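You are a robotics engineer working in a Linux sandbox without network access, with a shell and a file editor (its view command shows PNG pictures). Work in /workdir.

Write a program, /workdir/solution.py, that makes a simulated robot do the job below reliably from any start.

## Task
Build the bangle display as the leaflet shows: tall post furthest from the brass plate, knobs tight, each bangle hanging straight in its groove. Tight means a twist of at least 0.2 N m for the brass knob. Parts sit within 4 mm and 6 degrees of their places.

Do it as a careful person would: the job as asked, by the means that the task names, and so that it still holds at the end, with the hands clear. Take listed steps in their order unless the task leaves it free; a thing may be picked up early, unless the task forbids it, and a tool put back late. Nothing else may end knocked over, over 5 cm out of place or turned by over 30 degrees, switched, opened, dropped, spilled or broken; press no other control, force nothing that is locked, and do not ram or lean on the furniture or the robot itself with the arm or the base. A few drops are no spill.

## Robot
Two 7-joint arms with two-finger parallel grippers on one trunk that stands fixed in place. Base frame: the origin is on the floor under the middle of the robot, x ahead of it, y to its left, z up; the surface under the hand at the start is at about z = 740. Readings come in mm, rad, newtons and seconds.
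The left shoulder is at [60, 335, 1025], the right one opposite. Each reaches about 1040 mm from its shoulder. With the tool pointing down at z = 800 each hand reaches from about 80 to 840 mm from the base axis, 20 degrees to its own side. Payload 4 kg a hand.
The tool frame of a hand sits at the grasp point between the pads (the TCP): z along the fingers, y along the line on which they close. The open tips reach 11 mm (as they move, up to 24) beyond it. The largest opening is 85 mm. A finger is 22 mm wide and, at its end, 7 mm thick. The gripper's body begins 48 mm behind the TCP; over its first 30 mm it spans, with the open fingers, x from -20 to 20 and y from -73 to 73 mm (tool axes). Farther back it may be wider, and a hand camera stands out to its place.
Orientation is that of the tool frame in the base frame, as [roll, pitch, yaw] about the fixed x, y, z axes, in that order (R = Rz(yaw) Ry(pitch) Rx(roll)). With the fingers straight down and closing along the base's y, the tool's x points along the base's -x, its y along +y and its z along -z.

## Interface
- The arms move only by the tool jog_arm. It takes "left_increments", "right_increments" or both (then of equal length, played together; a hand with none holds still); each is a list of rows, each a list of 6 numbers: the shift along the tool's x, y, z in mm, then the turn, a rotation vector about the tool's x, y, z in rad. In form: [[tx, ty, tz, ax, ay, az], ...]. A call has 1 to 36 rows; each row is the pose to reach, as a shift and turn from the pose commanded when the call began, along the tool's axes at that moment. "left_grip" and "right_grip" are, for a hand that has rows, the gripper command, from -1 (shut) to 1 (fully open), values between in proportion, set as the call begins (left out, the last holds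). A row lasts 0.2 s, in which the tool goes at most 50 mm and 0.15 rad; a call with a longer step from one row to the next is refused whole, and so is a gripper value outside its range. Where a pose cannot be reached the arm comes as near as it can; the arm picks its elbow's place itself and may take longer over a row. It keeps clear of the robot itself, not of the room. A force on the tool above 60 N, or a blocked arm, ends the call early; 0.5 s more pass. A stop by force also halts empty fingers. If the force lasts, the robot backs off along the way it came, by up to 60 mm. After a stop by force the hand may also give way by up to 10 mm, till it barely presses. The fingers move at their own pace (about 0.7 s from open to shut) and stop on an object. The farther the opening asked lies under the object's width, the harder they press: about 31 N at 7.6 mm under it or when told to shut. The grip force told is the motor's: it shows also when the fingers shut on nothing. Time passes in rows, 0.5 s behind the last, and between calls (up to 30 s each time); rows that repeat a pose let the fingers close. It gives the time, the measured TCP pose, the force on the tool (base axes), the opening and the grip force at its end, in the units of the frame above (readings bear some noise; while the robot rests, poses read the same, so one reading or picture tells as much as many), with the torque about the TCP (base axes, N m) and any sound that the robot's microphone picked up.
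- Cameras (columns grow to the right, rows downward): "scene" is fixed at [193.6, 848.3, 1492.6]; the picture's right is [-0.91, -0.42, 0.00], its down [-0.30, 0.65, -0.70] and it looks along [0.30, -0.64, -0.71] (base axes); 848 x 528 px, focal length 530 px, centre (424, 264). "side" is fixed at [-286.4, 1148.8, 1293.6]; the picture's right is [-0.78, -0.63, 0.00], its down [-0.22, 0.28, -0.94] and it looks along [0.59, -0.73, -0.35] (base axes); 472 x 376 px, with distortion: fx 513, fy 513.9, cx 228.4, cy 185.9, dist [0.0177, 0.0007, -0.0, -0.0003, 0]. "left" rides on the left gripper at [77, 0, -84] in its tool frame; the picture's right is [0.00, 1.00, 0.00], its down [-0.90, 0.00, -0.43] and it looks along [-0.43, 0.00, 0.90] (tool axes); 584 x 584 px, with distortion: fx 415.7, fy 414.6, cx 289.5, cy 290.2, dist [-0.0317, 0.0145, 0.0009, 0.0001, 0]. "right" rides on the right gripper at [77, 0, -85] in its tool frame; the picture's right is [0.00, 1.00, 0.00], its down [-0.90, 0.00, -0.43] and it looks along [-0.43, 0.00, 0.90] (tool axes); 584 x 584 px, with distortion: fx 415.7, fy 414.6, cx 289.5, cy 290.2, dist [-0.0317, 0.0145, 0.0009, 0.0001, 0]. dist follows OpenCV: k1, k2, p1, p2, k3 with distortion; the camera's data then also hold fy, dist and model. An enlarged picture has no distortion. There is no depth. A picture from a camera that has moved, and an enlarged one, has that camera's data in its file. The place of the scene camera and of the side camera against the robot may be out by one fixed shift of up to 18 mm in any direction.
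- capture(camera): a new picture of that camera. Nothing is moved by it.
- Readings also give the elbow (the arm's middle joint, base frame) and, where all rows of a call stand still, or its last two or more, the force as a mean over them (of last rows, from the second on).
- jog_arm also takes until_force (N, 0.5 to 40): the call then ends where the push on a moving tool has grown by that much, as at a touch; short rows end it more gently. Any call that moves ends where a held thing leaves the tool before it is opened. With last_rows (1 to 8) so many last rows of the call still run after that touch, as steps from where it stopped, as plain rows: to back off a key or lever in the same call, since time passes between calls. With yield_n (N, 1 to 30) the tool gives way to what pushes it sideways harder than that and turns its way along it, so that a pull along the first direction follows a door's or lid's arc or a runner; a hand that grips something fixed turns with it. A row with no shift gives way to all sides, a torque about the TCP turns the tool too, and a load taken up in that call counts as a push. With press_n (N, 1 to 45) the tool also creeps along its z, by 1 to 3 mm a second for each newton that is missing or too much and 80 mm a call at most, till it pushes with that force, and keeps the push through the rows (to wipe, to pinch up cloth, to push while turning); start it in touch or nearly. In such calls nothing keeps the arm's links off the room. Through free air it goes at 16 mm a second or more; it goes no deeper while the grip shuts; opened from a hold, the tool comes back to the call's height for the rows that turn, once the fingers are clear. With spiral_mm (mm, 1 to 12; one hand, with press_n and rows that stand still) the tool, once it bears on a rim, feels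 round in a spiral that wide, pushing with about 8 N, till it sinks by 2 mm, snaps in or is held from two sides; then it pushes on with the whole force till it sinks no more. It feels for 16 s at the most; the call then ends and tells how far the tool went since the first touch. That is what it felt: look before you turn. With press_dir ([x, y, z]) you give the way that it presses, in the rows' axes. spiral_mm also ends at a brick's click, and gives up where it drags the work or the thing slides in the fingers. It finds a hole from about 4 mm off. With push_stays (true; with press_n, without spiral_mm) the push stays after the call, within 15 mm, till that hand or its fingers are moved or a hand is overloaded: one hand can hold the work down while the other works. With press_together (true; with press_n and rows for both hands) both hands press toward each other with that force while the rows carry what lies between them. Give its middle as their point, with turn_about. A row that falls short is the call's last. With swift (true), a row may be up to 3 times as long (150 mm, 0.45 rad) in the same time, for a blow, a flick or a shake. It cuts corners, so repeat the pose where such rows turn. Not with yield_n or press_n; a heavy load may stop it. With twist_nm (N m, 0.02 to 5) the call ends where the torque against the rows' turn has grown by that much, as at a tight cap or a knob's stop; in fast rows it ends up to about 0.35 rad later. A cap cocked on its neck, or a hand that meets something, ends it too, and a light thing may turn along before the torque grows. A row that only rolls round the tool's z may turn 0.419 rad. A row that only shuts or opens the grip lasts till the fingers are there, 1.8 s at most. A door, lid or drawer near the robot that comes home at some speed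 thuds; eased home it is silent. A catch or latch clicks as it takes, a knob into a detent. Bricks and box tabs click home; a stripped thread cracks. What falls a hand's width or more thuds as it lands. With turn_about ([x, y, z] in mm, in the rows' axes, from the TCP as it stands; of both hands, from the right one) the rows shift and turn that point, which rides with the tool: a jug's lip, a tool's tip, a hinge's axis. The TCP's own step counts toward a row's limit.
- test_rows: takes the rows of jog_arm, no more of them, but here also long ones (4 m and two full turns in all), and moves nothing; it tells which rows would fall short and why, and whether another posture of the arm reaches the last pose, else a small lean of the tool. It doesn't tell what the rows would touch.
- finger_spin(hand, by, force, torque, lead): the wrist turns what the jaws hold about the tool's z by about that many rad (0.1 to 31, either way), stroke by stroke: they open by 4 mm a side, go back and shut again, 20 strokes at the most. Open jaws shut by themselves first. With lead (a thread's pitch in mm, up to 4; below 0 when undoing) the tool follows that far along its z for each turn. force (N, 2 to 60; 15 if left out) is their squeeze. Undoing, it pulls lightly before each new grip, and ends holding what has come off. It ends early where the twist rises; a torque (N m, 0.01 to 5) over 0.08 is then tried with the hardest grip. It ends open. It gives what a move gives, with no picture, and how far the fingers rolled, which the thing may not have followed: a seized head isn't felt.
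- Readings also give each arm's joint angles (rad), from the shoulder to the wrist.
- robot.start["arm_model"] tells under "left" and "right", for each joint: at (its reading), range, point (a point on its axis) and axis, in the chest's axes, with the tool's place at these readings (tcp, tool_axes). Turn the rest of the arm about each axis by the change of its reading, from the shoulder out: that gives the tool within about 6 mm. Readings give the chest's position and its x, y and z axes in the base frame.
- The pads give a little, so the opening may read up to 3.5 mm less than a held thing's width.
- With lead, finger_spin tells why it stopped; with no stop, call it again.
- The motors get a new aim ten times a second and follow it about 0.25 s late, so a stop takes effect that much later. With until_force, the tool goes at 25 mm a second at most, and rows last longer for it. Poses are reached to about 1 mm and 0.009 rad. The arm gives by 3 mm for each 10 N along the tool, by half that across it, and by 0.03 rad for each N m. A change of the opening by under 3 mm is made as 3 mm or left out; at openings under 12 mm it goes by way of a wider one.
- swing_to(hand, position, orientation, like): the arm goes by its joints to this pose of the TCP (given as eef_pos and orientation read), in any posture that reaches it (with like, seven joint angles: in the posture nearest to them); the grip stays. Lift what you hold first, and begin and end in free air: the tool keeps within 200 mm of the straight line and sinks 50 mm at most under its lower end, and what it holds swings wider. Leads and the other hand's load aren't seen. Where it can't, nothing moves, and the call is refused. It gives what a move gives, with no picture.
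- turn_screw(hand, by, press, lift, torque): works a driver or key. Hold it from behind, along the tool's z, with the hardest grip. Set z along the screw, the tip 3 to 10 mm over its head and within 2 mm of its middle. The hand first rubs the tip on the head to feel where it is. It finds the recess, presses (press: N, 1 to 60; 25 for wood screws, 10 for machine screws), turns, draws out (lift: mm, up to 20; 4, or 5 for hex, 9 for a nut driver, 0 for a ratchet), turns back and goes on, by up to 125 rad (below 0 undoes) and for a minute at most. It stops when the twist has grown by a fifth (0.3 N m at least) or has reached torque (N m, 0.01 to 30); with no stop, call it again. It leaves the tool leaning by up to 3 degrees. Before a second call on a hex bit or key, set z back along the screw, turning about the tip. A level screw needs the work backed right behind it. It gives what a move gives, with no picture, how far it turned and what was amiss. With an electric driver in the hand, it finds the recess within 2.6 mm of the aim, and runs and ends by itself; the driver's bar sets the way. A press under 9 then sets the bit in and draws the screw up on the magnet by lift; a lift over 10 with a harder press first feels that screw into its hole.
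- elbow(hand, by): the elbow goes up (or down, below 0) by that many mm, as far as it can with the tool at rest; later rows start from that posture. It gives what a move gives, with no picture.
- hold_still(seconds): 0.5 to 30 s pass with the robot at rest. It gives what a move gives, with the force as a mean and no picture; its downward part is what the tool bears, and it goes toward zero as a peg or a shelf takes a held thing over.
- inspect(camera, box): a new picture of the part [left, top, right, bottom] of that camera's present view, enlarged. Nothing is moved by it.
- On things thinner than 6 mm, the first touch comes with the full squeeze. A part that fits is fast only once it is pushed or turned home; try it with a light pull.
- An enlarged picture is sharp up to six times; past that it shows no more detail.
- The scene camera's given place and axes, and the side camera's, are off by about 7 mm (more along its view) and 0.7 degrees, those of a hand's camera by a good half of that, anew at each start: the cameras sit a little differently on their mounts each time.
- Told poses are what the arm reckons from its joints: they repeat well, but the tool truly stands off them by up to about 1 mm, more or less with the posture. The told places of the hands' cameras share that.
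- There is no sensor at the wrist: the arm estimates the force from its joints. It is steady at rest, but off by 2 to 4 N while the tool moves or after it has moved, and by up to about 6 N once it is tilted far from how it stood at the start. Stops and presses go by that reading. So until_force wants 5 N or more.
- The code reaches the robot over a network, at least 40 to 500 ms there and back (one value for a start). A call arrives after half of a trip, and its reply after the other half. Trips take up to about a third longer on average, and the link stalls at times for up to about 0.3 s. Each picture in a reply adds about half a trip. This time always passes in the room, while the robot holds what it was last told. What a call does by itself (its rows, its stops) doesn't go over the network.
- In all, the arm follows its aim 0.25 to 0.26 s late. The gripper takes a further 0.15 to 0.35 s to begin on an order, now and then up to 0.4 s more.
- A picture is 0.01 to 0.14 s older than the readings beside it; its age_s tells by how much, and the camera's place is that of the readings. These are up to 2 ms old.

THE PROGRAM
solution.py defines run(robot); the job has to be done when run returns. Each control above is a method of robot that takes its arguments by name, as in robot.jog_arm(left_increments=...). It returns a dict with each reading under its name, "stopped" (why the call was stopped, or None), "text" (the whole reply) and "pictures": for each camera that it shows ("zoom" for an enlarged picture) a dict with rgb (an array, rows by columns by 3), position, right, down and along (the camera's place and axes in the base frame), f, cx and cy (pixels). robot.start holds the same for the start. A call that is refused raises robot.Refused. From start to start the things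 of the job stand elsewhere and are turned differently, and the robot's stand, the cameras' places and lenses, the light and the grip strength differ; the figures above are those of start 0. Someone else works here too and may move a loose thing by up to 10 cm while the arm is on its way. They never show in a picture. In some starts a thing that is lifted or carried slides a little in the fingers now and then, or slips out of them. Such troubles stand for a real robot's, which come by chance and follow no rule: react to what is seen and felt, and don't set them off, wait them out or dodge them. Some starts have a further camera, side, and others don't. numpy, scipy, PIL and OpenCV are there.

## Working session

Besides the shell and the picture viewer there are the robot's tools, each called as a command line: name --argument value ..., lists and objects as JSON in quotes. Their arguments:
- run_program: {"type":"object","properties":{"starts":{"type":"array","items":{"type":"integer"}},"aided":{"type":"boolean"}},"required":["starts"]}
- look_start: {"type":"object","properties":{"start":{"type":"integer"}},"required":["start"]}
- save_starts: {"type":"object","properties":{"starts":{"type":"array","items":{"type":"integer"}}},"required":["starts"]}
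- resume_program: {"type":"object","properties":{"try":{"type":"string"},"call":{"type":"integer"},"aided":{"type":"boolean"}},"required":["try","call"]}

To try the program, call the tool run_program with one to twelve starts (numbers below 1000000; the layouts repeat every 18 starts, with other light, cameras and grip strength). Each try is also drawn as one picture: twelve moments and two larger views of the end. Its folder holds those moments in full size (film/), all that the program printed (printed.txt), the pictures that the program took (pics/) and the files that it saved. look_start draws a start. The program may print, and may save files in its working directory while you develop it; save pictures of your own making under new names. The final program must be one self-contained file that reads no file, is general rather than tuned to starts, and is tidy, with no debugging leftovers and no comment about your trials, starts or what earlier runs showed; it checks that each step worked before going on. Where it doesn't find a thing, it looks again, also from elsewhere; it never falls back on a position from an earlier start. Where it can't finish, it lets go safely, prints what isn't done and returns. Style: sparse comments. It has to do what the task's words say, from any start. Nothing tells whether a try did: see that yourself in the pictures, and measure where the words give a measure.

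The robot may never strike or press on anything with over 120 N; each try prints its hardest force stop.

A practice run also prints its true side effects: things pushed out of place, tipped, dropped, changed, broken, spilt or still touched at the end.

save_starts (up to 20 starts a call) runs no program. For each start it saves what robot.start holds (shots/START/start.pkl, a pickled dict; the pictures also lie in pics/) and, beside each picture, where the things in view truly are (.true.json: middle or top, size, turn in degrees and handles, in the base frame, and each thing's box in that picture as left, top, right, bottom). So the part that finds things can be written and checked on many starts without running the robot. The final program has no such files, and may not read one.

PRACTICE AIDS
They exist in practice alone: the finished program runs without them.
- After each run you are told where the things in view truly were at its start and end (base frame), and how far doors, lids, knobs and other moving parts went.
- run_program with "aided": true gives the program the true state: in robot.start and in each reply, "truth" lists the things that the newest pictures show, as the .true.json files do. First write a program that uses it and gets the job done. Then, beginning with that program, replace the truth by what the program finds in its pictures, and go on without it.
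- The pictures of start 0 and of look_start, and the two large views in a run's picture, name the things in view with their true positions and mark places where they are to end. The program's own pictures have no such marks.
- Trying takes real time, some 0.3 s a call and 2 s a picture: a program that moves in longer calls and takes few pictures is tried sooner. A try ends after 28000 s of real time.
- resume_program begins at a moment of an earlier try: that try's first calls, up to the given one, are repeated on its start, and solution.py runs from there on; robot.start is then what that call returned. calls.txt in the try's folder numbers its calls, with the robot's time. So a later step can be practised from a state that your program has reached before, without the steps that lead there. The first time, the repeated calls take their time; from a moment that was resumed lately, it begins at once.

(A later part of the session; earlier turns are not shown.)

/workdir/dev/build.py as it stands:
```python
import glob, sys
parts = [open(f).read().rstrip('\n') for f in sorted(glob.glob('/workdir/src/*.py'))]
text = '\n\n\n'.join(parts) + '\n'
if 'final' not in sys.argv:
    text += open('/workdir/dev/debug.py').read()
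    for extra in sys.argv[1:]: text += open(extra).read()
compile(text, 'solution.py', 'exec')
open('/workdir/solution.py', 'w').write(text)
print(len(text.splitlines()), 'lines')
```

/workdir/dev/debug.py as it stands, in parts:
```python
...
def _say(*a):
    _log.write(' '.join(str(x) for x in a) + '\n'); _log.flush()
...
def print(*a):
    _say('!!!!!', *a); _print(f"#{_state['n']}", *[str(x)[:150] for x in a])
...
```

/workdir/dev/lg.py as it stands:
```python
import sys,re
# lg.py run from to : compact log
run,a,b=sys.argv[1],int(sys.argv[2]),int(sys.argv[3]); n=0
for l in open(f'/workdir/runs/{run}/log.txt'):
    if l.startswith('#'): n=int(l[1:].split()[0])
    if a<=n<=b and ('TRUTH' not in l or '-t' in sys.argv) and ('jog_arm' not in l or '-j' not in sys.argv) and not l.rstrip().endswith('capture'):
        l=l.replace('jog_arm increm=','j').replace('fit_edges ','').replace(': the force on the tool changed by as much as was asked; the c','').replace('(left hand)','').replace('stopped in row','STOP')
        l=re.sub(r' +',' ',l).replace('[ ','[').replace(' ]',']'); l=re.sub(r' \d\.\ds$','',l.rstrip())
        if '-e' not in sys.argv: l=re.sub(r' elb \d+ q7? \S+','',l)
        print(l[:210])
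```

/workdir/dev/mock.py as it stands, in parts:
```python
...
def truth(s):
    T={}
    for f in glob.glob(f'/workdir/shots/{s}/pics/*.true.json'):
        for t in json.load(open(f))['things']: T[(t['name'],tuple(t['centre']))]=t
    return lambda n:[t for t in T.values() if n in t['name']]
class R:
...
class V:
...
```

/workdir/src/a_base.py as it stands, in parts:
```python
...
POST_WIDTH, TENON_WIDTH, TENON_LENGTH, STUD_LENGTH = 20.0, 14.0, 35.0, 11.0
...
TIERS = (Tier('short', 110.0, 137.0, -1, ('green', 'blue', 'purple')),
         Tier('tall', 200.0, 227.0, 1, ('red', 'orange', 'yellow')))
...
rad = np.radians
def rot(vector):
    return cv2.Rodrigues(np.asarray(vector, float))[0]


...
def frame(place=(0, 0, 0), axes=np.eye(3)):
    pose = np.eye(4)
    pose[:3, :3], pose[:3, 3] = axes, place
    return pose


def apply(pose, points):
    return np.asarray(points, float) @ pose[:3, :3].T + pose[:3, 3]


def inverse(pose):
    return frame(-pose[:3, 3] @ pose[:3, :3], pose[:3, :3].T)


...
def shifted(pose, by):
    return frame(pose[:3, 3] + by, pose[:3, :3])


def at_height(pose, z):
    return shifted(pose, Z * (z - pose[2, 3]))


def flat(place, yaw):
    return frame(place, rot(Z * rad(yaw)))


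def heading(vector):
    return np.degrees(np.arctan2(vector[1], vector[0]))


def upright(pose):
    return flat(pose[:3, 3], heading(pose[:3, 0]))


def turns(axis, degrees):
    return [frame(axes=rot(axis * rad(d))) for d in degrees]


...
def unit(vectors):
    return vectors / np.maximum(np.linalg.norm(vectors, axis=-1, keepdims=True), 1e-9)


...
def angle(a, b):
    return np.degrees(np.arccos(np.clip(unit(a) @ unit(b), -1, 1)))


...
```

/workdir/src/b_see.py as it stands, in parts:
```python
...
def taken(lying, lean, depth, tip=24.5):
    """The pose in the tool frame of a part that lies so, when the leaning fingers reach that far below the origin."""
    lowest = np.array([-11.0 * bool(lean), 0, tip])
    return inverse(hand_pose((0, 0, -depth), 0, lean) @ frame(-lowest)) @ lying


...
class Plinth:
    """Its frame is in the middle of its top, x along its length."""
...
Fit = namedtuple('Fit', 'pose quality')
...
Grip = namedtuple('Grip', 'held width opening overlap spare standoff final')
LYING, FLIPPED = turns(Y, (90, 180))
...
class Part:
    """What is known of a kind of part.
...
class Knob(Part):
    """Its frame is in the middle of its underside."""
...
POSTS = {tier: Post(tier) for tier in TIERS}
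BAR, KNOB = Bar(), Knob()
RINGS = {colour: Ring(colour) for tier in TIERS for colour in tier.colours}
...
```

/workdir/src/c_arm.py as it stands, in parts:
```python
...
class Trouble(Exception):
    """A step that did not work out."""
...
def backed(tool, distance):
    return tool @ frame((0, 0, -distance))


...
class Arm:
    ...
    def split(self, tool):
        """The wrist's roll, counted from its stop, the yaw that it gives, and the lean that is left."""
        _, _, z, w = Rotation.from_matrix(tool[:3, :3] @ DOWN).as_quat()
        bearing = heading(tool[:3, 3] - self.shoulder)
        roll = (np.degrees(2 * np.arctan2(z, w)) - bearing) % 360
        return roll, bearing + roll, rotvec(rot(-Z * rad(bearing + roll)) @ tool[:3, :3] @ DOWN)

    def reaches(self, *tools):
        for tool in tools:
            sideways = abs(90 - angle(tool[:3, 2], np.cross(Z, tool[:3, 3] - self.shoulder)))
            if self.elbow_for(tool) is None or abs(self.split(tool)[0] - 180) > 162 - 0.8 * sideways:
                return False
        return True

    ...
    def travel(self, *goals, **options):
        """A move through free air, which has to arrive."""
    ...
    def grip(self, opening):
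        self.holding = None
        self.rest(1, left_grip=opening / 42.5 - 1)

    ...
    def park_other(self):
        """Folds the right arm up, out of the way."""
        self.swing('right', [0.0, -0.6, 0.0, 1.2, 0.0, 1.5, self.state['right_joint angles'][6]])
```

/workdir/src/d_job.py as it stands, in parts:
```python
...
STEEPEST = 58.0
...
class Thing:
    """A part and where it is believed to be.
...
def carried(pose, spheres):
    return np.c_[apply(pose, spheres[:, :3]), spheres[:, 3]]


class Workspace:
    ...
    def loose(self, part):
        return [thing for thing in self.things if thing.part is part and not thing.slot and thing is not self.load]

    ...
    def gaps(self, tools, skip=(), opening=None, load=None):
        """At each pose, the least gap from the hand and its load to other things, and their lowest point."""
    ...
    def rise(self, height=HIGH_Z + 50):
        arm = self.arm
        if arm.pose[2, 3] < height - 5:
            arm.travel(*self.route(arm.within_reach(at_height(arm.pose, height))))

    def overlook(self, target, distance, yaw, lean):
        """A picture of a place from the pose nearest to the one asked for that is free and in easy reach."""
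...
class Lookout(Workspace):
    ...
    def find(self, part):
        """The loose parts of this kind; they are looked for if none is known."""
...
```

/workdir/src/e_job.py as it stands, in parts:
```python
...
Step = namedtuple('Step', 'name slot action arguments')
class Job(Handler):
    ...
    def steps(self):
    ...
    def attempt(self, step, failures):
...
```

```bash
cd /workdir/dev; cat > mock2.py <<'EOF'
# kinematic check of the rescue grips
import sys; sys.argv.append('999')
exec(open('mock.py').read())
import copy, io, contextlib
TRIES=3
Part.examine=Knob.examine=lambda s,v,g: Fit(g,1.)
W={}
def settle(part,pose):
    if part is BAR: return at_height(upright(pose),pose[2,3]-8) if abs(pose[2,2])>.68 else pose
    if part is KNOB and pose[2,2]>.7: return frame(apply(pose,part.centre)-11*Z)
    if isinstance(part,Ring) and abs(pose[2,0])<.5: return flat(pose[:3,3]-35*Z,0)@LYING
    return pose
_rel=Job.release
def rel(s): t=s.load; _rel(s); W['pose']=settle(t.part,shifted(t.pose,15*Z)); W['log'].append('down')
Job.release=rel
_rum=Job.rummage
def rum(s,part,place):
    if 'pose' not in W or part is not W['part']: return _rum(s,part,place)
    s.rise(); [s.overlook(np.r_[place[:2],770],400,y,5) for y in (200,90)]
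    s.things.append(Thing(part,W['pose'],[V(s.arm.pose)]))
Job.rummage=rum
_take=Job.take
def take(s,t,g,tool): W['log'].append([x is g for x in t.part.grips].index(True)) if t.views else 0; return _take(s,t,g,tool)
Job.take=take
_stand=Job.stand_off
kinds=[a for a in sys.argv[1:] if a in('short','tall','bar','side','inv','ring')]
rng=np.random.default_rng(1)
for kind in kinds:
  out=[]
  for n in range(0,18,2):
    G=truth(n); r=R(n); J=Job(r); W.clear(); W['log']=[]; J.arm.park_other(); S=list(J.steps())
    k={'short':1,'tall':2,'bar':3+n%4//2,'side':5+n%4//2,'inv':5+n%4//2,'ring':9+n%12}[kind]
    for st in S[:k]: assert J.attempt(st,0)
    part={'short':POSTS[TIERS[0]],'tall':POSTS[TIERS[1]],'bar':BAR,'side':KNOB,'inv':KNOB}.get(kind) or RINGS[S[k].name.split()[1]]
    J.find(part); base=copy.deepcopy((J.things,J.arm.state,J.arm.aim,J.done,r.T,r.o),{id(p):p for p in [BAR,KNOB,*POSTS.values(),*RINGS.values()]})
    for rep in range(3):
        J.things,J.arm.state,J.arm.aim,J.done,r.T,r.o=copy.deepcopy(base,{id(p):p for p in [BAR,KNOB,*POSTS.values(),*RINGS.values()]}); J.load=J.arm.holding=None; J.astray=[]; J.balked=[]
        t=J.loose(part)[0]; J.things.remove(t)
        for _ in range(500):
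            place=t.middle+rng.uniform(-1,1,3)*(60 if kind=='bar' else 140); yaw=rng.uniform(0,360); place[2]=740
            pose=flat(place,yaw)@{'bar':frame(Z*26)@turns(X,[90])[0],'side':frame(Z*13)@LYING@frame(-Z*9),'inv':frame(Z*21.5)@FLIPPED}.get(kind,part.lays[0])
            if kind=='bar': pose=flat(place+6*Z,heading(t.pose[:3,0])+rng.uniform(-20,20))@frame(Z*20)@turns(X,[90])[0]
            A=carried(pose,part.balls); B=np.vstack([carried(x.pose,x.part.balls) for x in J.things]+[carried(J.plinth,Plinth.balls)])
            if (cdist(A[:,:3],B[:,:3])-A[:,3:]-B[:,3]).min()>8 and (abs(apply(inverse(J.plinth),place)[:2])>(130,80)).any() and place[0]>260: break
        W.update(pose=pose,part=part,log=[]); J.whereabouts[part]=place; J.astray=[part]; t0=time.time(); r.t=0
        f=io.StringIO()
        with contextlib.redirect_stdout(f): ok=any(J.attempt(S[k],i) for i in range(3))
        out.append(f'{"ok" if ok else "FAIL"}{W["log"]}'.replace("'down'",'d').replace(' ',''))
        if not ok: print('  ',kind,n,place[:2],round(yaw),f.getvalue().replace('\n',' / ')[-230:])
        if time.time()-t0>15: print('   slow',kind,time.time()-t0)
  print(kind,' '.join(out))
EOF
(timeout 560 python3 mock2.py short tall bar > /tmp/a.txt 2>&1 &); timeout 560 python3 mock2.py side inv ring 2>&1 | cut -c1-420 | tail -30; sleep 5; cut -c1-420 /tmp/a.txt | tail -40
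```

```text
   side 0 [355.8 485.1] 163 .  780.4] / the short knob: there is no clear way for the hand /    from [353.2 485.5 809.4] [146.4 173.5] to [432.5 567.  804.2] [208.1 240. ] True [ 85.3 121.5 779.  780.4] / the short knob: there is no clear way for the hand / 
   side 2 [470.3 347.8] 353 the tall knob: the hand has no room at the knob / the tall knob: the hand has no room at the knob / the tall knob: the hand has no room at the knob / 
   side 6 [529.6 479.8] 29 the tall knob: the hand has no room at the knob / the tall knob: the hand has no room at the knob / the tall knob: the hand has no room at the knob / 
   side 10 [597.  386.6] 9 the tall knob: the hand has no room at the knob / the tall knob: the hand has no room at the knob / the tall knob: the hand has no room at the knob / 
   side 14 [534.4 333.5] 26 the tall knob: the hand has no room at the knob / the tall knob: the hand has no room at the knob / the tall knob: the hand has no room at the knob / 
side ok[2,d,1,d,0] ok[2,d,1,d,0] FAIL[1] ok[1,d,0] FAIL[] ok[1,d,0] ok[] ok[2,d,1,d,0] ok[1,d,0] ok[2,d,1,d,0] ok[1,d,0] FAIL[] ok[1,d,0] ok[1,d,0] ok[1,d,0] FAIL[] ok[1,d,0] ok[1,d,0] ok[1,d,0] ok[1,d,0] ok[1,d,0] FAIL[] ok[2,d,1,d,0] ok[2,d,1,d,0] ok[1,d,0] ok[1,d,0] ok[2,d,1,d,0]
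inv ok[3,d,1,d,0] ok[3,d,1,d,0] ok[3,d,1,d,0] ok[3,d,1,d,0] ok[3,d,1,d,0] ok[3,d,1,d,0] ok[3,d,1,d,0] ok[3,d,1,d,0] ok[3,d,1,d,0] ok[3,d,1,d,0] ok[3,d,1,d,0] ok[3,d,1,d,0] ok[3,d,1,d,0] ok[3,d,1,d,0] ok[3,d,1,d,0] ok[3,d,1,d,0] ok[3,d,1,d,0] ok[3,d,1,d,0] ok[3,d,1,d,0] ok[3,d,1,d,0] ok[3,d,1,d,0] ok[3,d,1,d,0] ok[3,d,1,d,0] ok[3,d,1,d,0] ok[3,d,1,d,0] ok[3,d,1,d,0] ok[3,d,1,d,0]
   slow ring 15.32195520401001
ring ok[2,d,1] ok[] ok[1] ok[1] ok[1] ok[1] ok[1] ok[1] ok[1] ok[] ok[] ok[] ok[1] ok[] ok[1] ok[1] ok[1] ok[1] ok[1] ok[1] ok[] ok[1] ok[1] ok[1] ok[2,d,1] ok[2,d,1] ok[]
   short 0 [298.3 382.5] 147 the short post: the hand has no room at the short post / the short post: the hand has no room at the short post / the short post: the hand has no room at the short post / 
   short 2 [486.9 345.1] 26 the short post: the hand has no room at the short post / the short post: the hand has no room at the short post / the short post: the hand has no room at the short post / 
   short 2 [313.3 394.9] 164 the short post: the hand has no room at the short post / the short post: the hand has no room at the short post / the short post: the hand has no room at the short post / 
   short 4 [315.6 320. ] 73 the short post: the hand has no room at the short post / the short post: the hand has no room at the short post / the short post: the hand has no room at the short post / 
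   short 4 [269.5 305. ] 208 the short post: the hand has no room at the short post / the short post: the hand has no room at the short post / the short post: the hand has no room at the short post / 
   short 4 [369.6 323.7] 181 the short post: the hand has no room at the short post / the short post: the hand has no room at the short post / the short post: the hand has no room at the short post / 
   short 8 [320.3 368.9] 48 the short post: the hand has no room at the short post / the short post: the hand has no room at the short post / the short post: the hand has no room at the short post / 
   short 8 [292.9 217. ] 193 the short post: the hand has no room at the short post / the short post: the hand has no room at the short post / the short post: the hand has no room at the short post / 
   short 8 [313.1 268.9] 216 the short post: the hand has no room at the short post / the short post: the hand has no room at the short post / the short post: the hand has no room at the short post / 
   short 10 [299.6 285.9] 149 the short post: the hand has no room at the short post / the short post: the hand has no room at the short post / the short post: the hand has no room at the short post / 
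   short 14 [262.2 303.6] 1 the short post: the hand has no room at the short post / the short post: the hand has no room at the short post / the short post: the hand has no room at the short post / 
   short 14 [305.4 281.4] 17 the short post: the hand has no room at the short post / the short post: the hand has no room at the short post / the short post: the hand has no room at the short post / 
   short 16 [261.8 444.5] 88 the short post: the hand has no room at the short post / the short post: the hand has no room at the short post / the short post: the hand has no room at the short post / 
short FAIL[] ok[1] ok[1] ok[2,d,1] FAIL[] FAIL[] FAIL[] FAIL[] FAIL[] ok[1] ok[1] ok[2,d,1] FAIL[] FAIL[] FAIL[] ok[2,d,1] FAIL[] ok[1] ok[2,d,1] ok[2,d,1] ok[2,d,1] ok[2,d,1] FAIL[] FAIL[] FAIL[] ok[2,d,1] ok[2,d,1]
   tall 0 [638.7 468.4] 18 the tall post: the hand has no room at the tall post / the tall post: the hand has no room at the tall post / the tall post: the hand has no room at the tall post / 
   tall 2 [558.7 365.5] 347 the tall post: the hand has no room at the tall post / the tall post: the hand has no room at the tall post / the tall post: the hand has no room at the tall post / 
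   tall 6 [777.5 343.1] 141 14.3] / the tall post: there is no clear way for the hand /    from [ 791.1  348.1 1032.8] [199. 200.] to [ 693.6  259.2 1037.9] [51.9 45. ] True [ 265.5  177.4 1008.6 1014.3] / the tall post: there is no clear way for the hand / 
   tall 8 [664.  417.3] 263 the tall post: the hand has no room at the tall post / the tall post: the hand has no room at the tall post / the tall post: the hand has no room at the tall post / 
   tall 8 [655.  285.5] 348 the tall post: the hand has no room at the tall post / the tall post: the hand has no room at the tall post / the tall post: the hand has no room at the tall post / 
   tall 12 [542.2 289. ] 360 the tall post: the hand has no room at the tall post / the tall post: the hand has no room at the tall post / the tall post: the hand has no room at the tall post / 
   tall 14 [487.6 356.9] 20 the tall post: the hand has no room at the tall post / the tall post: the hand has no room at the tall post / the tall post: the hand has no room at the tall post / 
   tall 16 [571.6 350.3] 17 the tall post: the hand has no room at the tall post / the tall post: the hand has no room at the tall post / the tall post: the hand has no room at the tall post / 
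tall ok[1] ok[1] FAIL[] ok[1] ok[2,d,1] FAIL[] ok[1] ok[1] ok[2,d,1] FAIL[] ok[1] ok[2,d,1] FAIL[] ok[2,d,1] FAIL[] ok[1] ok[2,d,1] ok[1] FAIL[] ok[1] ok[2,d,1] ok[1] FAIL[] ok[1] FAIL[] ok[2,d,1] ok[2,d,1]
bar ok[1,d,0] ok[1,d,0] ok[1,d,0] ok[1,d,0] ok[1,d,0] ok[1,d,0] ok[1,d,0] ok[1,d,0] ok[1,d,0] ok[1,d,0] ok[1,d,0] ok[1,d,0] ok[1,d,0] ok[1,d,0] ok[1,d,0] ok[1,d,0] ok[1,d,0] ok[1,d,0] ok[1,d,0] ok[1,d,0] ok[1,d,0] ok[1,d,0] ok[1,d,0] ok[1,d,0] ok[1,d,0] ok[1,d,0] ok[1,d,0]
```

```bash
cd /workdir; cat > dev/ed.py <<'EOF'
class Ed:
    def __init__(s,p): s.p='/workdir/'+p; s.s=open(s.p).read()
    def __call__(s,a,b):
        assert s.s.count(a)>=1,a
        s.s=s.s.replace(a,b); open(s.p,'w').write(s.s); return s
EOF
cd dev; python3 - <<'EOF'
from ed import Ed
e=Ed('src/b_see.py')
e('''                      Grip(taken(LYING @ frame(-Z * min(95, length - 28)), 45, 8), POST_WIDTH, 40.0, 32.0, 6.0, 70.0, True),
                      Grip(taken(LYING @ middle, 0, 8), POST_WIDTH, 40.0, 22.0, 6.0, 90.0, False)]
''','''                      Grip(taken(LYING @ frame(-Z * min(95, length - 28)), 45, 8), POST_WIDTH, 40.0, 32.0, 6.0, 70.0, True)]
        self.grips += [Grip(taken(lying @ middle, lean, 8), POST_WIDTH, 40.0, 26.0, 6.0, 90.0, False)
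                       for lean in (0, 35) for lying in turns(Y, (90, -90))]
''')
e('''        Grip(taken(lying @ frame(-Z * 7), lean, 10), 25.0, 38.0, 28.0, 6.0, 60.0, False)
        for lying, lean in ((LYING, 35), (LYING, 0), (FLIPPED, 45))]''','''        Grip(taken(turns(Y, [tilt])[0] @ frame(-Z * 7), lean, 10), 25.0, 38.0, 28.0, 6.0, 60.0, False)
        for tilt, lean in ((90, 35), (90, 0), (-90, 0), (180, 45), (-90, 35))]''')
e("LYING, FLIPPED = turns(Y, (90, 180))","LYING = frame(axes=rot(Y * rad(90)))")
e=Ed('src/d_job.py')
e('''                fails = gap.min() < tightest or under.max() > 5 or not arm.reaches(*path[-1::-3][a is start:])
                legs[key] = np.inf if fails else (np.maximum(25 - gap, 0) ** 2 + np.maximum(under + 15, 0) ** 2 * ~near.any(1)).sum()
''','''                legs[key] = np.inf
                if gap.min() > tightest and under.max() < 5:
                    legs[key] = ((np.maximum(25 - gap, 0) ** 2 + np.maximum(under + 15, 0) ** 2 * ~near.any(1)).sum()
                                 + 5000 * sum(not arm.reaches(tool) for tool in path[::-3]))
''')
e=Ed('src/e_job.py')
e('''        for name, action in (('post', self.set_post), ('bar', self.set_bar), ('knob', self.set_knob)):
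''','''        # A fallen post may be out of the hand's reach until the other one has left the rack.
        for tier in sorted(TIERS, key=lambda tier: self.losses[POSTS[tier]] // 2):
            yield Step(f'the {tier.name} post', (tier, 'post'), self.set_post, (tier,))
        for name, action in (('bar', self.set_bar), ('knob', self.set_knob)):
''')
e('''        steps, failures = list(self.steps()), Counter()
''','''        failures = Counter()
''')
e("due = [step for step in steps if","due = [step for step in self.steps() if")
e("cost + 150 * rank, grip","cost + 150 * min(rank, 2) + 20 * rank, grip")
e=Ed('dev/mock2.py')
e("@FLIPPED","@LYING@LYING")
e("ok=any(J.attempt(S[k],i) for i in range(3))","""
            for i in range(5):
                if S[k].slot not in J.done: J.attempt([x for x in J.steps() if x.slot not in J.done][0],0)
            ok=S[k].slot in J.done""")
e("J.balked=[]","J.balked=[]; J.losses.clear(); J.losses[part]=1")
EOF
(timeout 560 python3 mock2.py short bar > /tmp/a.txt 2>&1 &); timeout 560 python3 mock2.py side tall 2>&1 | cut -c1-420 | tail -30; sleep 15; cut -c1-420 /tmp/a.txt | tail -40
```

```text
   side 14 [534.4 333.5] 26 79.  782.5] / the tall knob: there is no clear way for the hand /    from [532.7 332.4 807.5] [206.7 206.3] to [403.8 559.5 803.7] [126.9 160. ] True [-14.7 235.1 779.  782.5] / the tall knob: there is no clear way for the hand / 
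side ok[3,d,0] ok[2,d,1,d,0] ok[1,d,0] ok[1,d,0] ok[3,d,0] ok[1,d,0] ok[3,d,0] ok[3,d,0] ok[1,d,0] ok[2,d,1,d,0] ok[1,d,0] ok[3,d,0] ok[1,d,0] ok[1,d,0] ok[1,d,0] ok[3,d,0] ok[1,d,0] ok[1,d,0] ok[1,d,0] ok[1,d,0] ok[1,d,0] FAIL[3] ok[3,d,0] ok[2,d,1,d,0] ok[1,d,0] ok[1,d,0] ok[2,d,1,d,0]
   tall 4 [550.9 314.6] 139 ll post / the tall post: the hand has no room at the tall post / the tall post: the hand has no room at the tall post / the tall post: the hand has no room at the tall post / the tall post: the hand has no room at the tall post / 
   tall 14 [546.  327.1] 138 ll post / the tall post: the hand has no room at the tall post / the tall post: the hand has no room at the tall post / the tall post: the hand has no room at the tall post / the tall post: the hand has no room at the tall post / 
   tall 14 [416.3 311.5] 30 ll post / the tall post: the hand has no room at the tall post / the tall post: the hand has no room at the tall post / the tall post: the hand has no room at the tall post / the tall post: the hand has no room at the tall post / 
tall ok[1] ok[3,d,1] ok[2,d,1] ok[3,d,1] ok[1] ok[3,d,1] ok[1] ok[3,d,1] FAIL[] ok[5,d,1] ok[3,d,1] ok[3,d,1] ok[1] ok[3,d,1] ok[3,d,1] ok[1] ok[3,d,1] ok[3,d,1] ok[1] ok[2,d,1] ok[1] FAIL[] FAIL[] ok[3,d,1] ok[1] ok[4,d,1] ok[2,d,1]
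   short 0 [298.3 382.5] 147 the short post: the hand has no room at the short post / the short post: the hand has no room at the short post / the short post: the hand has no room at the short post / the short post: the hand has no room at the short post / 
   short 2 [313.3 394.9] 164 the short post: the hand has no room at the short post / the short post: the hand has no room at the short post / the short post: the hand has no room at the short post / the short post: the hand has no room at the short post / 
   short 4 [269.5 305. ] 208 the short post: the hand has no room at the short post / the short post: the hand has no room at the short post / the short post: the hand has no room at the short post / the short post: the hand has no room at the short post / 
   short 4 [369.6 323.7] 181 the short post: the hand has no room at the short post / the short post: the hand has no room at the short post / the short post: the hand has no room at the short post / the short post: the hand has no room at the short post / 
   short 8 [292.9 217. ] 193 the short post: the hand has no room at the short post / the short post: the hand has no room at the short post / the short post: the hand has no room at the short post / the short post: the hand has no room at the short post / 
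   short 8 [313.1 268.9] 216 the short post: the hand has no room at the short post / the short post: the hand has no room at the short post / the short post: the hand has no room at the short post / the short post: the hand has no room at the short post / 
   short 10 [299.6 285.9] 149 the short post: the hand has no room at the short post / the short post: the hand has no room at the short post / the short post: the hand has no room at the short post / the short post: the hand has no room at the short post / 
   short 14 [262.2 303.6] 1 the short post: the hand has no room at the short post / the short post: the hand has no room at the short post / the short post: the hand has no room at the short post / the short post: the hand has no room at the short post / 
   short 14 [305.4 281.4] 17 the short post: the hand has no room at the short post / the short post: the hand has no room at the short post / the short post: the hand has no room at the short post / the short post: the hand has no room at the short post / 
short FAIL[] ok[1] ok[1] ok[2,d,1] ok[2,d,1] FAIL[] ok[4,d,1] FAIL[] FAIL[] ok[1] ok[1] ok[3,d,1] ok[4,d,1] FAIL[] FAIL[] ok[2,d,1] FAIL[] ok[1] ok[3,d,1] ok[2,d,1] ok[2,d,1] ok[3,d,1] FAIL[] FAIL[] ok[4,d,1] ok[2,d,1] ok[2,d,1]
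bar ok[1,d,0] ok[1,d,0] ok[1,d,0] ok[1,d,0] ok[1,d,0] ok[1,d,0] ok[1,d,0] ok[1,d,0] ok[1,d,0] ok[1,d,0] ok[1,d,0] ok[1,d,0] ok[1,d,0] ok[1,d,0] ok[1,d,0] ok[1,d,0] ok[1,d,0] ok[1,d,0] ok[1,d,0] ok[1,d,0] ok[1,d,0] ok[1,d,0] ok[1,d,0] ok[1,d,0] ok[1,d,0] ok[1,d,0] ok[1,d,0]
```

```bash
cd /workdir/dev; python3 - <<'EOF'
from ed import Ed
e=Ed('src/d_job.py')
e("            if angle(tool[:3, 2], -Z) > STEEPEST or tool[0, 2] < -0.45:\n","            if angle(tool[:3, 2], -Z) > STEEPEST or backed(tool, 300)[0, 3] > max(LEAFLET_X, tool[0, 3] + 130):\n")
e("STEEPEST = 58.0\n","STEEPEST = 58.0\nLEAFLET_X = 580.0\n")
EOF
cat > e_drop3.py <<'EOF'


# induced drops inside the real job
_take, _plan = Job.take, {}
def _taken(self, thing, grip, tool):
    _take(self, thing, grip, tool)
    arm, part = self.arm, thing.part
    if not _plan:
        rng = _plan['rng'] = np.random.default_rng(int(self.plinth[0, 3] * 1000))
        _plan.update({POSTS[TIERS[rng.integers(2)]]: 1, BAR: rng.integers(1, 3), KNOB: rng.integers(1, 3), RINGS[('green', 'red')[rng.integers(2)]]: rng.integers(1, 3)})
    rng = _plan['rng']
    if thing.views: return
    _plan[part] = _plan.get(part, 0) - 1
    if _plan[part]: return
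    to = unit((self.plinth[:3, 3] - arm.aim[:3, 3]) * (1, 1, 0)); sign = rng.choice((-1, 1))
    for _ in range(20):
        if part is BAR: goal = shifted(arm.aim, to * rng.uniform(0, 40) + Z * rng.uniform(0, 50)) @ frame(axes=rot(X * rad(rng.choice((-1, 1)) * rng.choice((55, 55, 30)))))
        elif part is KNOB: goal = shifted(arm.aim, to * rng.uniform(15, 70) + Z * rng.uniform(0, 40)) @ frame(axes=rot(Y * rad(rng.choice((-1, 1)) * rng.uniform(40, 70))))
        elif isinstance(part, Post): goal = shifted(arm.aim, to * rng.uniform(0, 80) + Z * rng.uniform(0, 40)) @ frame(axes=rot(Y * rad(rng.uniform(-15, 15))))
        else: goal = shifted(arm.aim, to * rng.uniform(20, 150) + Z * rng.uniform(0, 60))
        if arm.reaches(goal) and self.gaps([goal])[0][0] > 8 and self.gaps([goal])[1][0] > 785: break
    else: goal = arm.aim
    arm.travel(goal); arm.holding = None
    arm.grip(85); _say('DROPPED', part.kind, goal[:3, 3])
    raise Trouble('induced drop')
Job.take = _taken
_steps = Job.steps
Job.steps = lambda self: list(_steps(self))[:13]
EOF
python3 build.py e_drop3.py; timeout 300 python3 mock2.py short 2>&1 | cut -c1-320 | tail; cp -r ../src /tmp/src_015
```

```text
1935 lines
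   short 2 [313.3 394.9] 164 the short post: the hand has no room at the short post / the short post: the hand has no room at the short post / the short post: the hand has no room at the short post / the short post: the hand has no room at the short post / 
   short 4 [369.6 323.7] 181 the short post: the hand has no room at the short post / the short post: the hand has no room at the short post / the short post: the hand has no room at the short post / the short post: the hand has no room at the short post / 
   short 10 [299.6 285.9] 149 the short post: the hand has no room at the short post / the short post: the hand has no room at the short post / the short post: the hand has no room at the short post / the short post: the hand has no room at the short post / 
   short 14 [262.2 303.6] 1 the short post: the hand has no room at the short post / the short post: the hand has no room at the short post / the short post: the hand has no room at the short post / the short post: the hand has no room at the short post / 
   short 14 [305.4 281.4] 17 the short post: the hand has no room at the short post / the short post: the hand has no room at the short post / the short post: the hand has no room at the short post / the short post: the hand has no room at the short post / 
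short ok[5,d,1] ok[1] ok[1] ok[2,d,1] ok[2,d,1] FAIL[] ok[4,d,1] ok[5,d,1] FAIL[] ok[1] ok[1] ok[3,d,1] ok[4,d,1] ok[5,d,1] ok[5,d,1] ok[2,d,1] FAIL[] ok[1] ok[3,d,1] ok[2,d,1] ok[2,d,1] ok[3,d,1] FAIL[] FAIL[] ok[4,d,1] ok[2,d,1] ok[2,d,1]
```

run_program --starts '[50,51,52,53,55,57]' --aided true

```text
start 50: the program ran to its end; ended at 171 s after 74 calls; force stops 0; side effects: none; picture: runs/015_start50/film.png
truly, at the start (base frame, mm): display plinth middle [500.0, 175.0, 755.0], turned -66.0 degrees; short post middle [343.0, 405.0, 828.0], turned -89.0 degrees; velvet bar middle [416.0, 555.0, 764.0], turned 1.0 degrees; green chunky bangle middle [427.0, -133.0, 786.0], turned -98.0 degrees; green chunky bangle middle [526.0, -180.0, 786.0], turned -98.0 degrees; blue chunky bangle middle [540.0, -85.0, 786.0], turned -98.0 degrees; blue chunky bangle middle [441.0, -39.0, 786.0], turned -98.0 degrees; purple chunky bangle middle [418.0, -196.0, 786.0], turned -98.0 degrees; purple chunky bangle middle [535.0, -118.0, 786.0], turned -98.0 degrees; tall post middle [493.0, 406.0, 873.0], turned -89.0 degrees; velvet bar middle [417.0, 480.0, 764.0], turned 1.0 degrees; red chunky bangle middle [436.0, -71.0, 786.0], turned -98.0 degrees; red chunky bangle middle [521.0, -211.0, 786.0], turned -98.0 degrees; orange chunky bangle middle [530.0, -149.0, 786.0], turned -98.0 degrees; orange chunky bangle middle [423.0, -165.0, 786.0], turned -98.0 degrees; yellow chunky bangle middle [544.0, -53.0, 786.0], turned -98.0 degrees
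truly, at the end (base frame, mm): display plinth middle [500.0, 175.0, 755.0], turned -66.0 degrees; short post middle [456.0, 156.0, 827.0], turned -66.0 degrees; velvet bar middle [416.0, 555.0, 764.0], turned 1.0 degrees; green chunky bangle middle [427.0, -133.0, 786.0], turned -98.0 degrees; green chunky bangle middle [526.0, -180.0, 786.0], turned -98.0 degrees; blue chunky bangle middle [540.0, -85.0, 786.0], turned -98.0 degrees; blue chunky bangle middle [441.0, -39.0, 786.0], turned -98.0 degrees; purple chunky bangle middle [418.0, -196.0, 786.0], turned -98.0 degrees; purple chunky bangle middle [535.0, -118.0, 786.0], turned -98.0 degrees; tall post middle [450.0, 426.0, 787.0], turned -89.0 degrees; velvet bar middle [417.0, 480.0, 764.0], turned 1.0 degrees; red chunky bangle middle [436.0, -71.0, 786.0], turned -98.0 degrees; red chunky bangle middle [521.0, -211.0, 786.0], turned -98.0 degrees; orange chunky bangle middle [530.0, -149.0, 786.0], turned -98.0 degrees; orange chunky bangle middle [423.0, -165.0, 786.0], turned -98.0 degrees; yellow chunky bangle middle [544.0, -53.0, 786.0], turned -98.0 degrees
#40 the tall post: induced drop
#47 the tall post: the tall post is not where it was
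#58 the tall post: the fingers met something at the tall post
#63 the tall post: the hand has no room at the tall post
#68 the tall post: the hand has no room at the tall post
#73 the tall post: the hand has no room at the tall post
#74 Not done: the tall post, the short bar, the tall bar, the short knob, the tall knob, straightening the short bar, straightening the tall bar, the gree

start 51: the program ran to its end; ended at 567 s after 240 calls; force stops 0; side effects: none; picture: runs/015_start51/film.png
truly, at the start (base frame, mm): display plinth middle [516.0, 181.0, 755.0], turned -67.0 degrees; short post middle [367.0, 403.0, 828.0], turned -95.0 degrees; velvet bar middle [430.0, 558.0, 764.0], turned 165.0 degrees; green chunky bangle middle [448.0, -127.0, 786.0], turned -93.0 degrees; green chunky bangle middle [550.0, -164.0, 786.0], turned -93.0 degrees; blue chunky bangle middle [555.0, -68.0, 786.0], turned -93.0 degrees; blue chunky bangle middle [453.0, -32.0, 786.0], turned -93.0 degrees; purple chunky bangle middle [445.0, -191.0, 786.0], turned -93.0 degrees; purple chunky bangle middle [554.0, -102.0, 786.0], turned -93.0 degrees; tall post middle [517.0, 391.0, 873.0], turned -95.0 degrees; velvet bar middle [448.0, 471.0, 764.0], turned -5.0 degrees; red chunky bangle middle [452.0, -64.0, 786.0], turned -93.0 degrees; red chunky bangle middle [549.0, -196.0, 786.0], turned -93.0 degrees; orange chunky bangle middle [552.0, -134.0, 786.0], turned -93.0 degrees; orange chunky bangle middle [447.0, -159.0, 786.0], turned -93.0 degrees; yellow chunky bangle middle [557.0, -36.0, 786.0], turned -93.0 degrees
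truly, at the end (base frame, mm): display plinth middle [516.0, 181.0, 755.0], turned -67.0 degrees; short post middle [472.0, 162.0, 827.0], turned -156.0 degrees; velvet bar middle [560.0, 199.0, 967.0], turned 113.0 degrees; green chunky bangle middle [448.0, -127.0, 786.0], turned -93.0 degrees; green chunky bangle middle [550.0, -164.0, 786.0], turned -93.0 degrees; blue chunky bangle middle [555.0, -68.0, 786.0], turned -93.0 degrees; blue chunky bangle middle [453.0, -32.0, 786.0], turned -93.0 degrees; purple chunky bangle middle [445.0, -191.0, 786.0], turned -93.0 degrees; purple chunky bangle middle [554.0, -102.0, 786.0], turned -93.0 degrees; tall post middle [560.0, 200.0, 872.0], turned -67.0 degrees; velvet bar middle [472.0, 162.0, 877.0], turned -66.0 degrees; red chunky bangle middle [452.0, -64.0, 786.0], turned -93.0 degrees; red chunky bangle middle [549.0, -196.0, 786.0], turned -93.0 degrees; orange chunky bangle middle [552.0, -134.0, 786.0], turned -93.0 degrees; orange chunky bangle middle [447.0, -159.0, 786.0], turned -93.0 degrees; yellow chunky bangle middle [557.0, -36.0, 786.0], turned -93.0 degrees
#23 the short post: induced drop
#78 the short bar: induced drop
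#196 the tall knob: induced drop
#205 the tall knob: the knob is not where it was
#213 the tall knob: the hand has no room at the knob
#225 the tall knob: the hand has no room at the knob
#232 the tall knob: the hand has no room at the knob
#239 the tall knob: the hand has no room at the knob
#240 Not done: the tall knob, straightening the short bar, straightening the tall bar, the green bangle at the right, the green bangle at the left, the red

start 52: the program ran to its end; ended at 182 s after 78 calls; force stops 0; side effects: none; picture: runs/015_start52/film.png
truly, at the start (base frame, mm): display plinth middle [503.0, 154.0, 755.0], turned -73.0 degrees; short post middle [353.0, 409.0, 828.0], turned -97.0 degrees; velvet bar middle [433.0, 574.0, 764.0], turned 12.0 degrees; green chunky bangle middle [412.0, -134.0, 786.0], turned -93.0 degrees; green chunky bangle middle [514.0, -171.0, 786.0], turned -93.0 degrees; blue chunky bangle middle [519.0, -75.0, 786.0], turned -93.0 degrees; blue chunky bangle middle [417.0, -40.0, 786.0], turned -93.0 degrees; purple chunky bangle middle [409.0, -198.0, 786.0], turned -93.0 degrees; purple chunky bangle middle [517.0, -108.0, 786.0], turned -93.0 degrees; tall post middle [501.0, 390.0, 873.0], turned -97.0 degrees; velvet bar middle [437.0, 474.0, 764.0], turned -7.0 degrees; red chunky bangle middle [415.0, -72.0, 786.0], turned -93.0 degrees; red chunky bangle middle [513.0, -203.0, 786.0], turned -93.0 degrees; orange chunky bangle middle [516.0, -140.0, 786.0], turned -93.0 degrees; orange chunky bangle middle [411.0, -166.0, 786.0], turned -93.0 degrees; yellow chunky bangle middle [520.0, -43.0, 786.0], turned -93.0 degrees
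truly, at the end (base frame, mm): display plinth middle [503.0, 154.0, 755.0], turned -73.0 degrees; short post middle [305.0, 311.0, 750.0], turned -22.0 degrees; velvet bar middle [433.0, 574.0, 764.0], turned 12.0 degrees; green chunky bangle middle [412.0, -134.0, 786.0], turned -93.0 degrees; green chunky bangle middle [514.0, -171.0, 786.0], turned -93.0 degrees; blue chunky bangle middle [519.0, -75.0, 786.0], turned -93.0 degrees; blue chunky bangle middle [417.0, -40.0, 786.0], turned -93.0 degrees; purple chunky bangle middle [409.0, -198.0, 786.0], turned -93.0 degrees; purple chunky bangle middle [517.0, -108.0, 786.0], turned -93.0 degrees; tall post middle [549.0, 168.0, 872.0], turned -73.0 degrees; velvet bar middle [437.0, 474.0, 764.0], turned -7.0 degrees; red chunky bangle middle [415.0, -72.0, 786.0], turned -93.0 degrees; red chunky bangle middle [513.0, -203.0, 786.0], turned -93.0 degrees; orange chunky bangle middle [516.0, -140.0, 786.0], turned -93.0 degrees; orange chunky bangle middle [411.0, -166.0, 786.0], turned -93.0 degrees; yellow chunky bangle middle [520.0, -43.0, 786.0], turned -93.0 degrees
#23 the short post: induced drop
#31 the short post: the short post is not where it was
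#62 the short post: the hand has no room at the short post
#67 the short post: the hand has no room at the short post
#72 the short post: the hand has no room at the short post
#77 the short post: the hand has no room at the short post
#78 Not done: the short post, the short bar, the tall bar, the short knob, the tall knob, straightening the short bar, straightening the tall bar, the gre

start 53: the program ran to its end; ended at 693 s after 276 calls; force stops 0; side effects: none; picture: runs/015_start53/film.png
truly, at the start (base frame, mm): display plinth middle [529.0, 98.0, 755.0], turned -72.0 degrees; short post middle [431.0, 335.0, 828.0], turned -75.0 degrees; velvet bar middle [410.0, 508.0, 764.0], turned -172.0 degrees; green chunky bangle middle [393.0, -184.0, 786.0], turned -92.0 degrees; green chunky bangle middle [495.0, -221.0, 786.0], turned -92.0 degrees; blue chunky bangle middle [499.0, -125.0, 786.0], turned -92.0 degrees; blue chunky bangle middle [397.0, -90.0, 786.0], turned -92.0 degrees; purple chunky bangle middle [390.0, -248.0, 786.0], turned -92.0 degrees; purple chunky bangle middle [498.0, -158.0, 786.0], turned -92.0 degrees; tall post middle [576.0, 374.0, 873.0], turned -75.0 degrees; velvet bar middle [484.0, 427.0, 764.0], turned 15.0 degrees; red chunky bangle middle [395.0, -122.0, 786.0], turned -92.0 degrees; red chunky bangle middle [494.0, -253.0, 786.0], turned -92.0 degrees; orange chunky bangle middle [497.0, -190.0, 786.0], turned -92.0 degrees; orange chunky bangle middle [391.0, -216.0, 786.0], turned -92.0 degrees; yellow chunky bangle middle [501.0, -93.0, 786.0], turned -92.0 degrees
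truly, at the end (base frame, mm): display plinth middle [529.0, 98.0, 755.0], turned -72.0 degrees; short post middle [483.0, 83.0, 827.0], turned 107.0 degrees; velvet bar middle [574.0, 113.0, 967.0], turned 108.0 degrees; green chunky bangle middle [393.0, -184.0, 786.0], turned -92.0 degrees; green chunky bangle middle [495.0, -221.0, 786.0], turned -92.0 degrees; blue chunky bangle middle [499.0, -125.0, 786.0], turned -92.0 degrees; blue chunky bangle middle [397.0, -90.0, 786.0], turned -92.0 degrees; purple chunky bangle middle [390.0, -248.0, 786.0], turned -92.0 degrees; purple chunky bangle middle [498.0, -158.0, 786.0], turned -92.0 degrees; tall post middle [574.0, 113.0, 872.0], turned -72.0 degrees; velvet bar middle [483.0, 83.0, 877.0], turned -74.0 degrees; red chunky bangle middle [395.0, -122.0, 786.0], turned -92.0 degrees; red chunky bangle middle [494.0, -253.0, 786.0], turned -92.0 degrees; orange chunky bangle middle [497.0, -190.0, 786.0], turned -92.0 degrees; orange chunky bangle middle [391.0, -216.0, 786.0], turned -92.0 degrees; yellow chunky bangle middle [501.0, -93.0, 786.0], turned -92.0 degrees
#23 the short post: induced drop
#31 the short post: the short post is not where it was
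#111 the tall bar: induced drop
#144 the short knob: induced drop
#231 the tall knob: the hand has no room at the knob
#236 the tall knob: the hand has no room at the knob
#248 the tall knob: the hand has no room at the knob
#259 the tall knob: the hand has no room at the knob
#267 the tall knob: the hand has no room at the knob
#275 the tall knob: the hand has no room at the knob
#276 Not done: the tall knob, straightening the short bar, straightening the tall bar, the green bangle at the right, the green bangle at the left, the red

start 55: the program ran to its end; ended at 289 s after 124 calls; force stops 0; side effects: display short post on the floor; picture: runs/015_start55/film.png
truly, at the start (base frame, mm): display plinth middle [579.0, 142.0, 755.0], turned -82.0 degrees; short post middle [415.0, 367.0, 828.0], turned -95.0 degrees; velvet bar middle [554.0, 494.0, 764.0], turned 174.0 degrees; green chunky bangle middle [456.0, -185.0, 786.0], turned -85.0 degrees; green chunky bangle middle [563.0, -208.0, 786.0], turned -85.0 degrees; blue chunky bangle middle [555.0, -113.0, 786.0], turned -85.0 degrees; blue chunky bangle middle [449.0, -90.0, 786.0], turned -85.0 degrees; purple chunky bangle middle [462.0, -248.0, 786.0], turned -85.0 degrees; purple chunky bangle middle [558.0, -146.0, 786.0], turned -85.0 degrees; tall post middle [564.0, 353.0, 873.0], turned -95.0 degrees; velvet bar middle [497.0, 435.0, 764.0], turned -5.0 degrees; red chunky bangle middle [452.0, -122.0, 786.0], turned -85.0 degrees; red chunky bangle middle [565.0, -240.0, 786.0], turned -85.0 degrees; orange chunky bangle middle [560.0, -178.0, 786.0], turned -85.0 degrees; orange chunky bangle middle [459.0, -217.0, 786.0], turned -85.0 degrees; yellow chunky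 bangle middle [553.0, -81.0, 786.0], turned -85.0 degrees
truly, at the end (base frame, mm): display plinth middle [579.0, 142.0, 755.0], turned -82.0 degrees; short post middle [355.0, 530.0, 10.0], turned 68.0 degrees; velvet bar middle [554.0, 494.0, 764.0], turned 174.0 degrees; green chunky bangle middle [456.0, -185.0, 786.0], turned -85.0 degrees; green chunky bangle middle [563.0, -208.0, 786.0], turned -85.0 degrees; blue chunky bangle middle [555.0, -113.0, 786.0], turned -85.0 degrees; blue chunky bangle middle [449.0, -90.0, 786.0], turned -85.0 degrees; purple chunky bangle middle [462.0, -248.0, 786.0], turned -85.0 degrees; purple chunky bangle middle [558.0, -146.0, 786.0], turned -85.0 degrees; tall post middle [627.0, 148.0, 872.0], turned -82.0 degrees; velvet bar middle [497.0, 435.0, 764.0], turned -5.0 degrees; red chunky bangle middle [452.0, -122.0, 786.0], turned -85.0 degrees; red chunky bangle middle [565.0, -240.0, 786.0], turned -85.0 degrees; orange chunky bangle middle [560.0, -178.0, 786.0], turned -85.0 degrees; orange chunky bangle middle [459.0, -217.0, 786.0], turned -85.0 degrees; yellow chunky bangle middle [553.0, -81.0, 786.0], turned -85.0 degrees
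#23 the short post: induced drop
#33 the short post: the short post is not where it was
#60 the short post: the arm fell short of its goal
#68 the short post: the short post is not where it was
#71 the short post: the arm fell short of its goal
#123 the short post: the short post is not where it was
#124 Not done: the short post, the short bar, the tall bar, the short knob, the tall knob, straightening the short bar, straightening the tall bar, the gre

start 57: the program ran to its end; ended at 799 s after 338 calls; force stops 0; side effects: none; picture: runs/015_start57/film.png
truly, at the start (base frame, mm): display plinth middle [569.0, 134.0, 755.0], turned -97.0 degrees; short post middle [427.0, 351.0, 828.0], turned -84.0 degrees; velvet bar middle [469.0, 528.0, 764.0], turned 23.0 degrees; green chunky bangle middle [472.0, -202.0, 786.0], turned -90.0 degrees; green chunky bangle middle [576.0, -234.0, 786.0], turned -90.0 degrees; blue chunky bangle middle [576.0, -138.0, 786.0], turned -90.0 degrees; blue chunky bangle middle [473.0, -107.0, 786.0], turned -90.0 degrees; purple chunky bangle middle [472.0, -266.0, 786.0], turned -90.0 degrees; purple chunky bangle middle [576.0, -172.0, 786.0], turned -90.0 degrees; tall post middle [577.0, 366.0, 873.0], turned -84.0 degrees; velvet bar middle [494.0, 433.0, 764.0], turned 6.0 degrees; red chunky bangle middle [472.0, -139.0, 786.0], turned -90.0 degrees; red chunky bangle middle [576.0, -266.0, 786.0], turned -90.0 degrees; orange chunky bangle middle [576.0, -204.0, 786.0], turned -90.0 degrees; orange chunky bangle middle [472.0, -234.0, 786.0], turned -90.0 degrees; yellow chunky bangle middle [577.0, -106.0, 786.0], turned -90.0 degrees
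truly, at the end (base frame, mm): display plinth middle [569.0, 134.0, 755.0], turned -97.0 degrees; short post middle [521.0, 139.0, 827.0], turned -96.0 degrees; velvet bar middle [617.0, 128.0, 967.0], turned -97.0 degrees; green chunky bangle middle [472.0, -202.0, 786.0], turned -90.0 degrees; green chunky bangle middle [576.0, -234.0, 786.0], turned -90.0 degrees; blue chunky bangle middle [576.0, -138.0, 786.0], turned -90.0 degrees; blue chunky bangle middle [473.0, -107.0, 786.0], turned -90.0 degrees; purple chunky bangle middle [472.0, -266.0, 786.0], turned -90.0 degrees; purple chunky bangle middle [576.0, -172.0, 786.0], turned -90.0 degrees; tall post middle [616.0, 128.0, 872.0], turned -97.0 degrees; velvet bar middle [521.0, 139.0, 877.0], turned -97.0 degrees; red chunky bangle middle [472.0, -139.0, 786.0], turned -90.0 degrees; red chunky bangle middle [576.0, -266.0, 786.0], turned -90.0 degrees; orange chunky bangle middle [576.0, -204.0, 786.0], turned -90.0 degrees; orange chunky bangle middle [472.0, -234.0, 786.0], turned -90.0 degrees; yellow chunky bangle middle [577.0, -106.0, 786.0], turned -90.0 degrees
#42 the tall post: it slipped out of the fingers
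#93 the tall bar: induced drop
#182 the tall knob: induced drop
#220 the tall knob: the knob is not where it was
#239 the tall knob: the knob is not where it was
#248 the tall knob: the hand has no room at the knob
#266 the tall knob: the knob is not where it was
#327 the tall knob: the knob does not take the stud
#338 Not done: the tall knob, straightening the short bar, straightening the tall bar, the green bangle at the right, the green bangle at the left, the red
```

```bash
cd /workdir/dev; L(){ python3 lg.py $@ | grep -v -E 'search|^#.*elbow' | grep -v -E 'TRUTH.*(bangle|plinth|leaflet)' | cut -c1-170; }; L 015_start50 40 63 -j -t | head -48; python3 lg.py 015_start50 55 58 | cut -c1-150 | grep '^#'
```

```text
DROPPED tall post [493.1 365.4 1067.8]
!!!!! the tall post: induced drop
===== the tall post
 TRUTH tall post (450.0, 426.0, 787.0) -89.0 85
 NOTE bar [494.1 342.7] 0.88 0.69 | (415.1 557.5 762.7) yaw 0.6 tilt 0.1 | (415.9 482.3 762.8) yaw 0.6 tilt 0.1
 NOTE knob [494.1 342.7] | (397.5 403.9 770.0) yaw -0.0 tilt 0.0 | (438.1 407.1 770.0) yaw -0.0 tilt 0.0
 NOTE tall post stray [494.1 342.7] 0.69 0.62 0.61 0.57 0.56 0.54 | (662.3 527.6 740.7) yaw 49.8 tilt 3.5*
 AIM tall post (662.3 527.6 740.7) yaw 49.8 tilt 3.5 grip 0 tool [649.2 527.5 966.3] [0.2 0.3 -10.]
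 Post q 0.34 (662.5 528.8 738.1) yaw 50.8 tilt 3.7 d [0.9 0.7 -2.7] [0.8 -1. 1.]
 Post q 0.28 (661.7 528.7 740.3) yaw 115.2 tilt 3.7 d [1.2 0.3 -0.3] [-0.5 -1. 5.5]
!!!!! the tall post: the tall post is not where it was
===== the tall post
 NOTE tall post stray [655.8 527.8] 0.83 0.62 0.56 0.56 0.55 0.54 | (547.5 355.8 776.8) yaw 82.8 tilt 85.9*
 AIM tall post (547.5 355.8 776.8) yaw 82.8 tilt 85.9 grip 1 tool [464.1 416.1 801.5] [4.8 -4.4 -7.6]
 Post q 0.49 (546.7 354.7 772.0) yaw 89.5 tilt 84.3 d [4.5 2. -0.3] [0.6 -1.5 -0.3]
 Post q 0.43 (547.7 356.1 774.7) yaw -128.7 tilt 84.1 d [1. -1.9 -0.2] [-1.3 -1.3 14.3]
 AIM tall post (546.7 354.7 772.0) yaw 89.5 tilt 84.3 grip 1 tool [464.3 415.1 799.4] [4.6 -4.3 -7.8]
!!!!! the tall post: the fingers met something at the tall post
===== the tall post
 NOTE bar [459.7 418.2] 0.82 0.79 | (415.0 557.4 762.3) yaw 0.6 tilt 0.4 | (415.6 481.9 762.6) yaw 0.6 tilt 0.6
 NOTE knob [459.7 418.2] 0.67 0.51 | (394.2 406.3 770.0) yaw 0.0 tilt 0.0 | (441.9 404.1 770.0) yaw 0.0 tilt 0.0
 NOTE tall post stray [459.7 418.2] 0.66 0.62 0.59 0.50 0.47 0.47 | (548.0 354.3 772.3) yaw -131.6 tilt 84.8*
!!!!! the tall post: the hand has no room at the tall post
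===== the tall post
#56 114.2 j2 grip=-0.06 -> [440.8 437.4 840.] yaw 136 lean 39 off [0.2 -0.1 0.] F [1.2 -1. 1.] o 40.1
#57 116.7 j11 until_=7 -> [457.6 422.4 812.9] yaw 136 lean 39 off [0. 0. 0.] F [1.2 -1.4 2.9] o 40.1 STOP 9
#58 117.8 j2 -> [439.7 437.8 839.4] yaw 137 lean 39 off [-0.9 0.3 -0.6] F [2. -1.1 1.8] o 40.1
```

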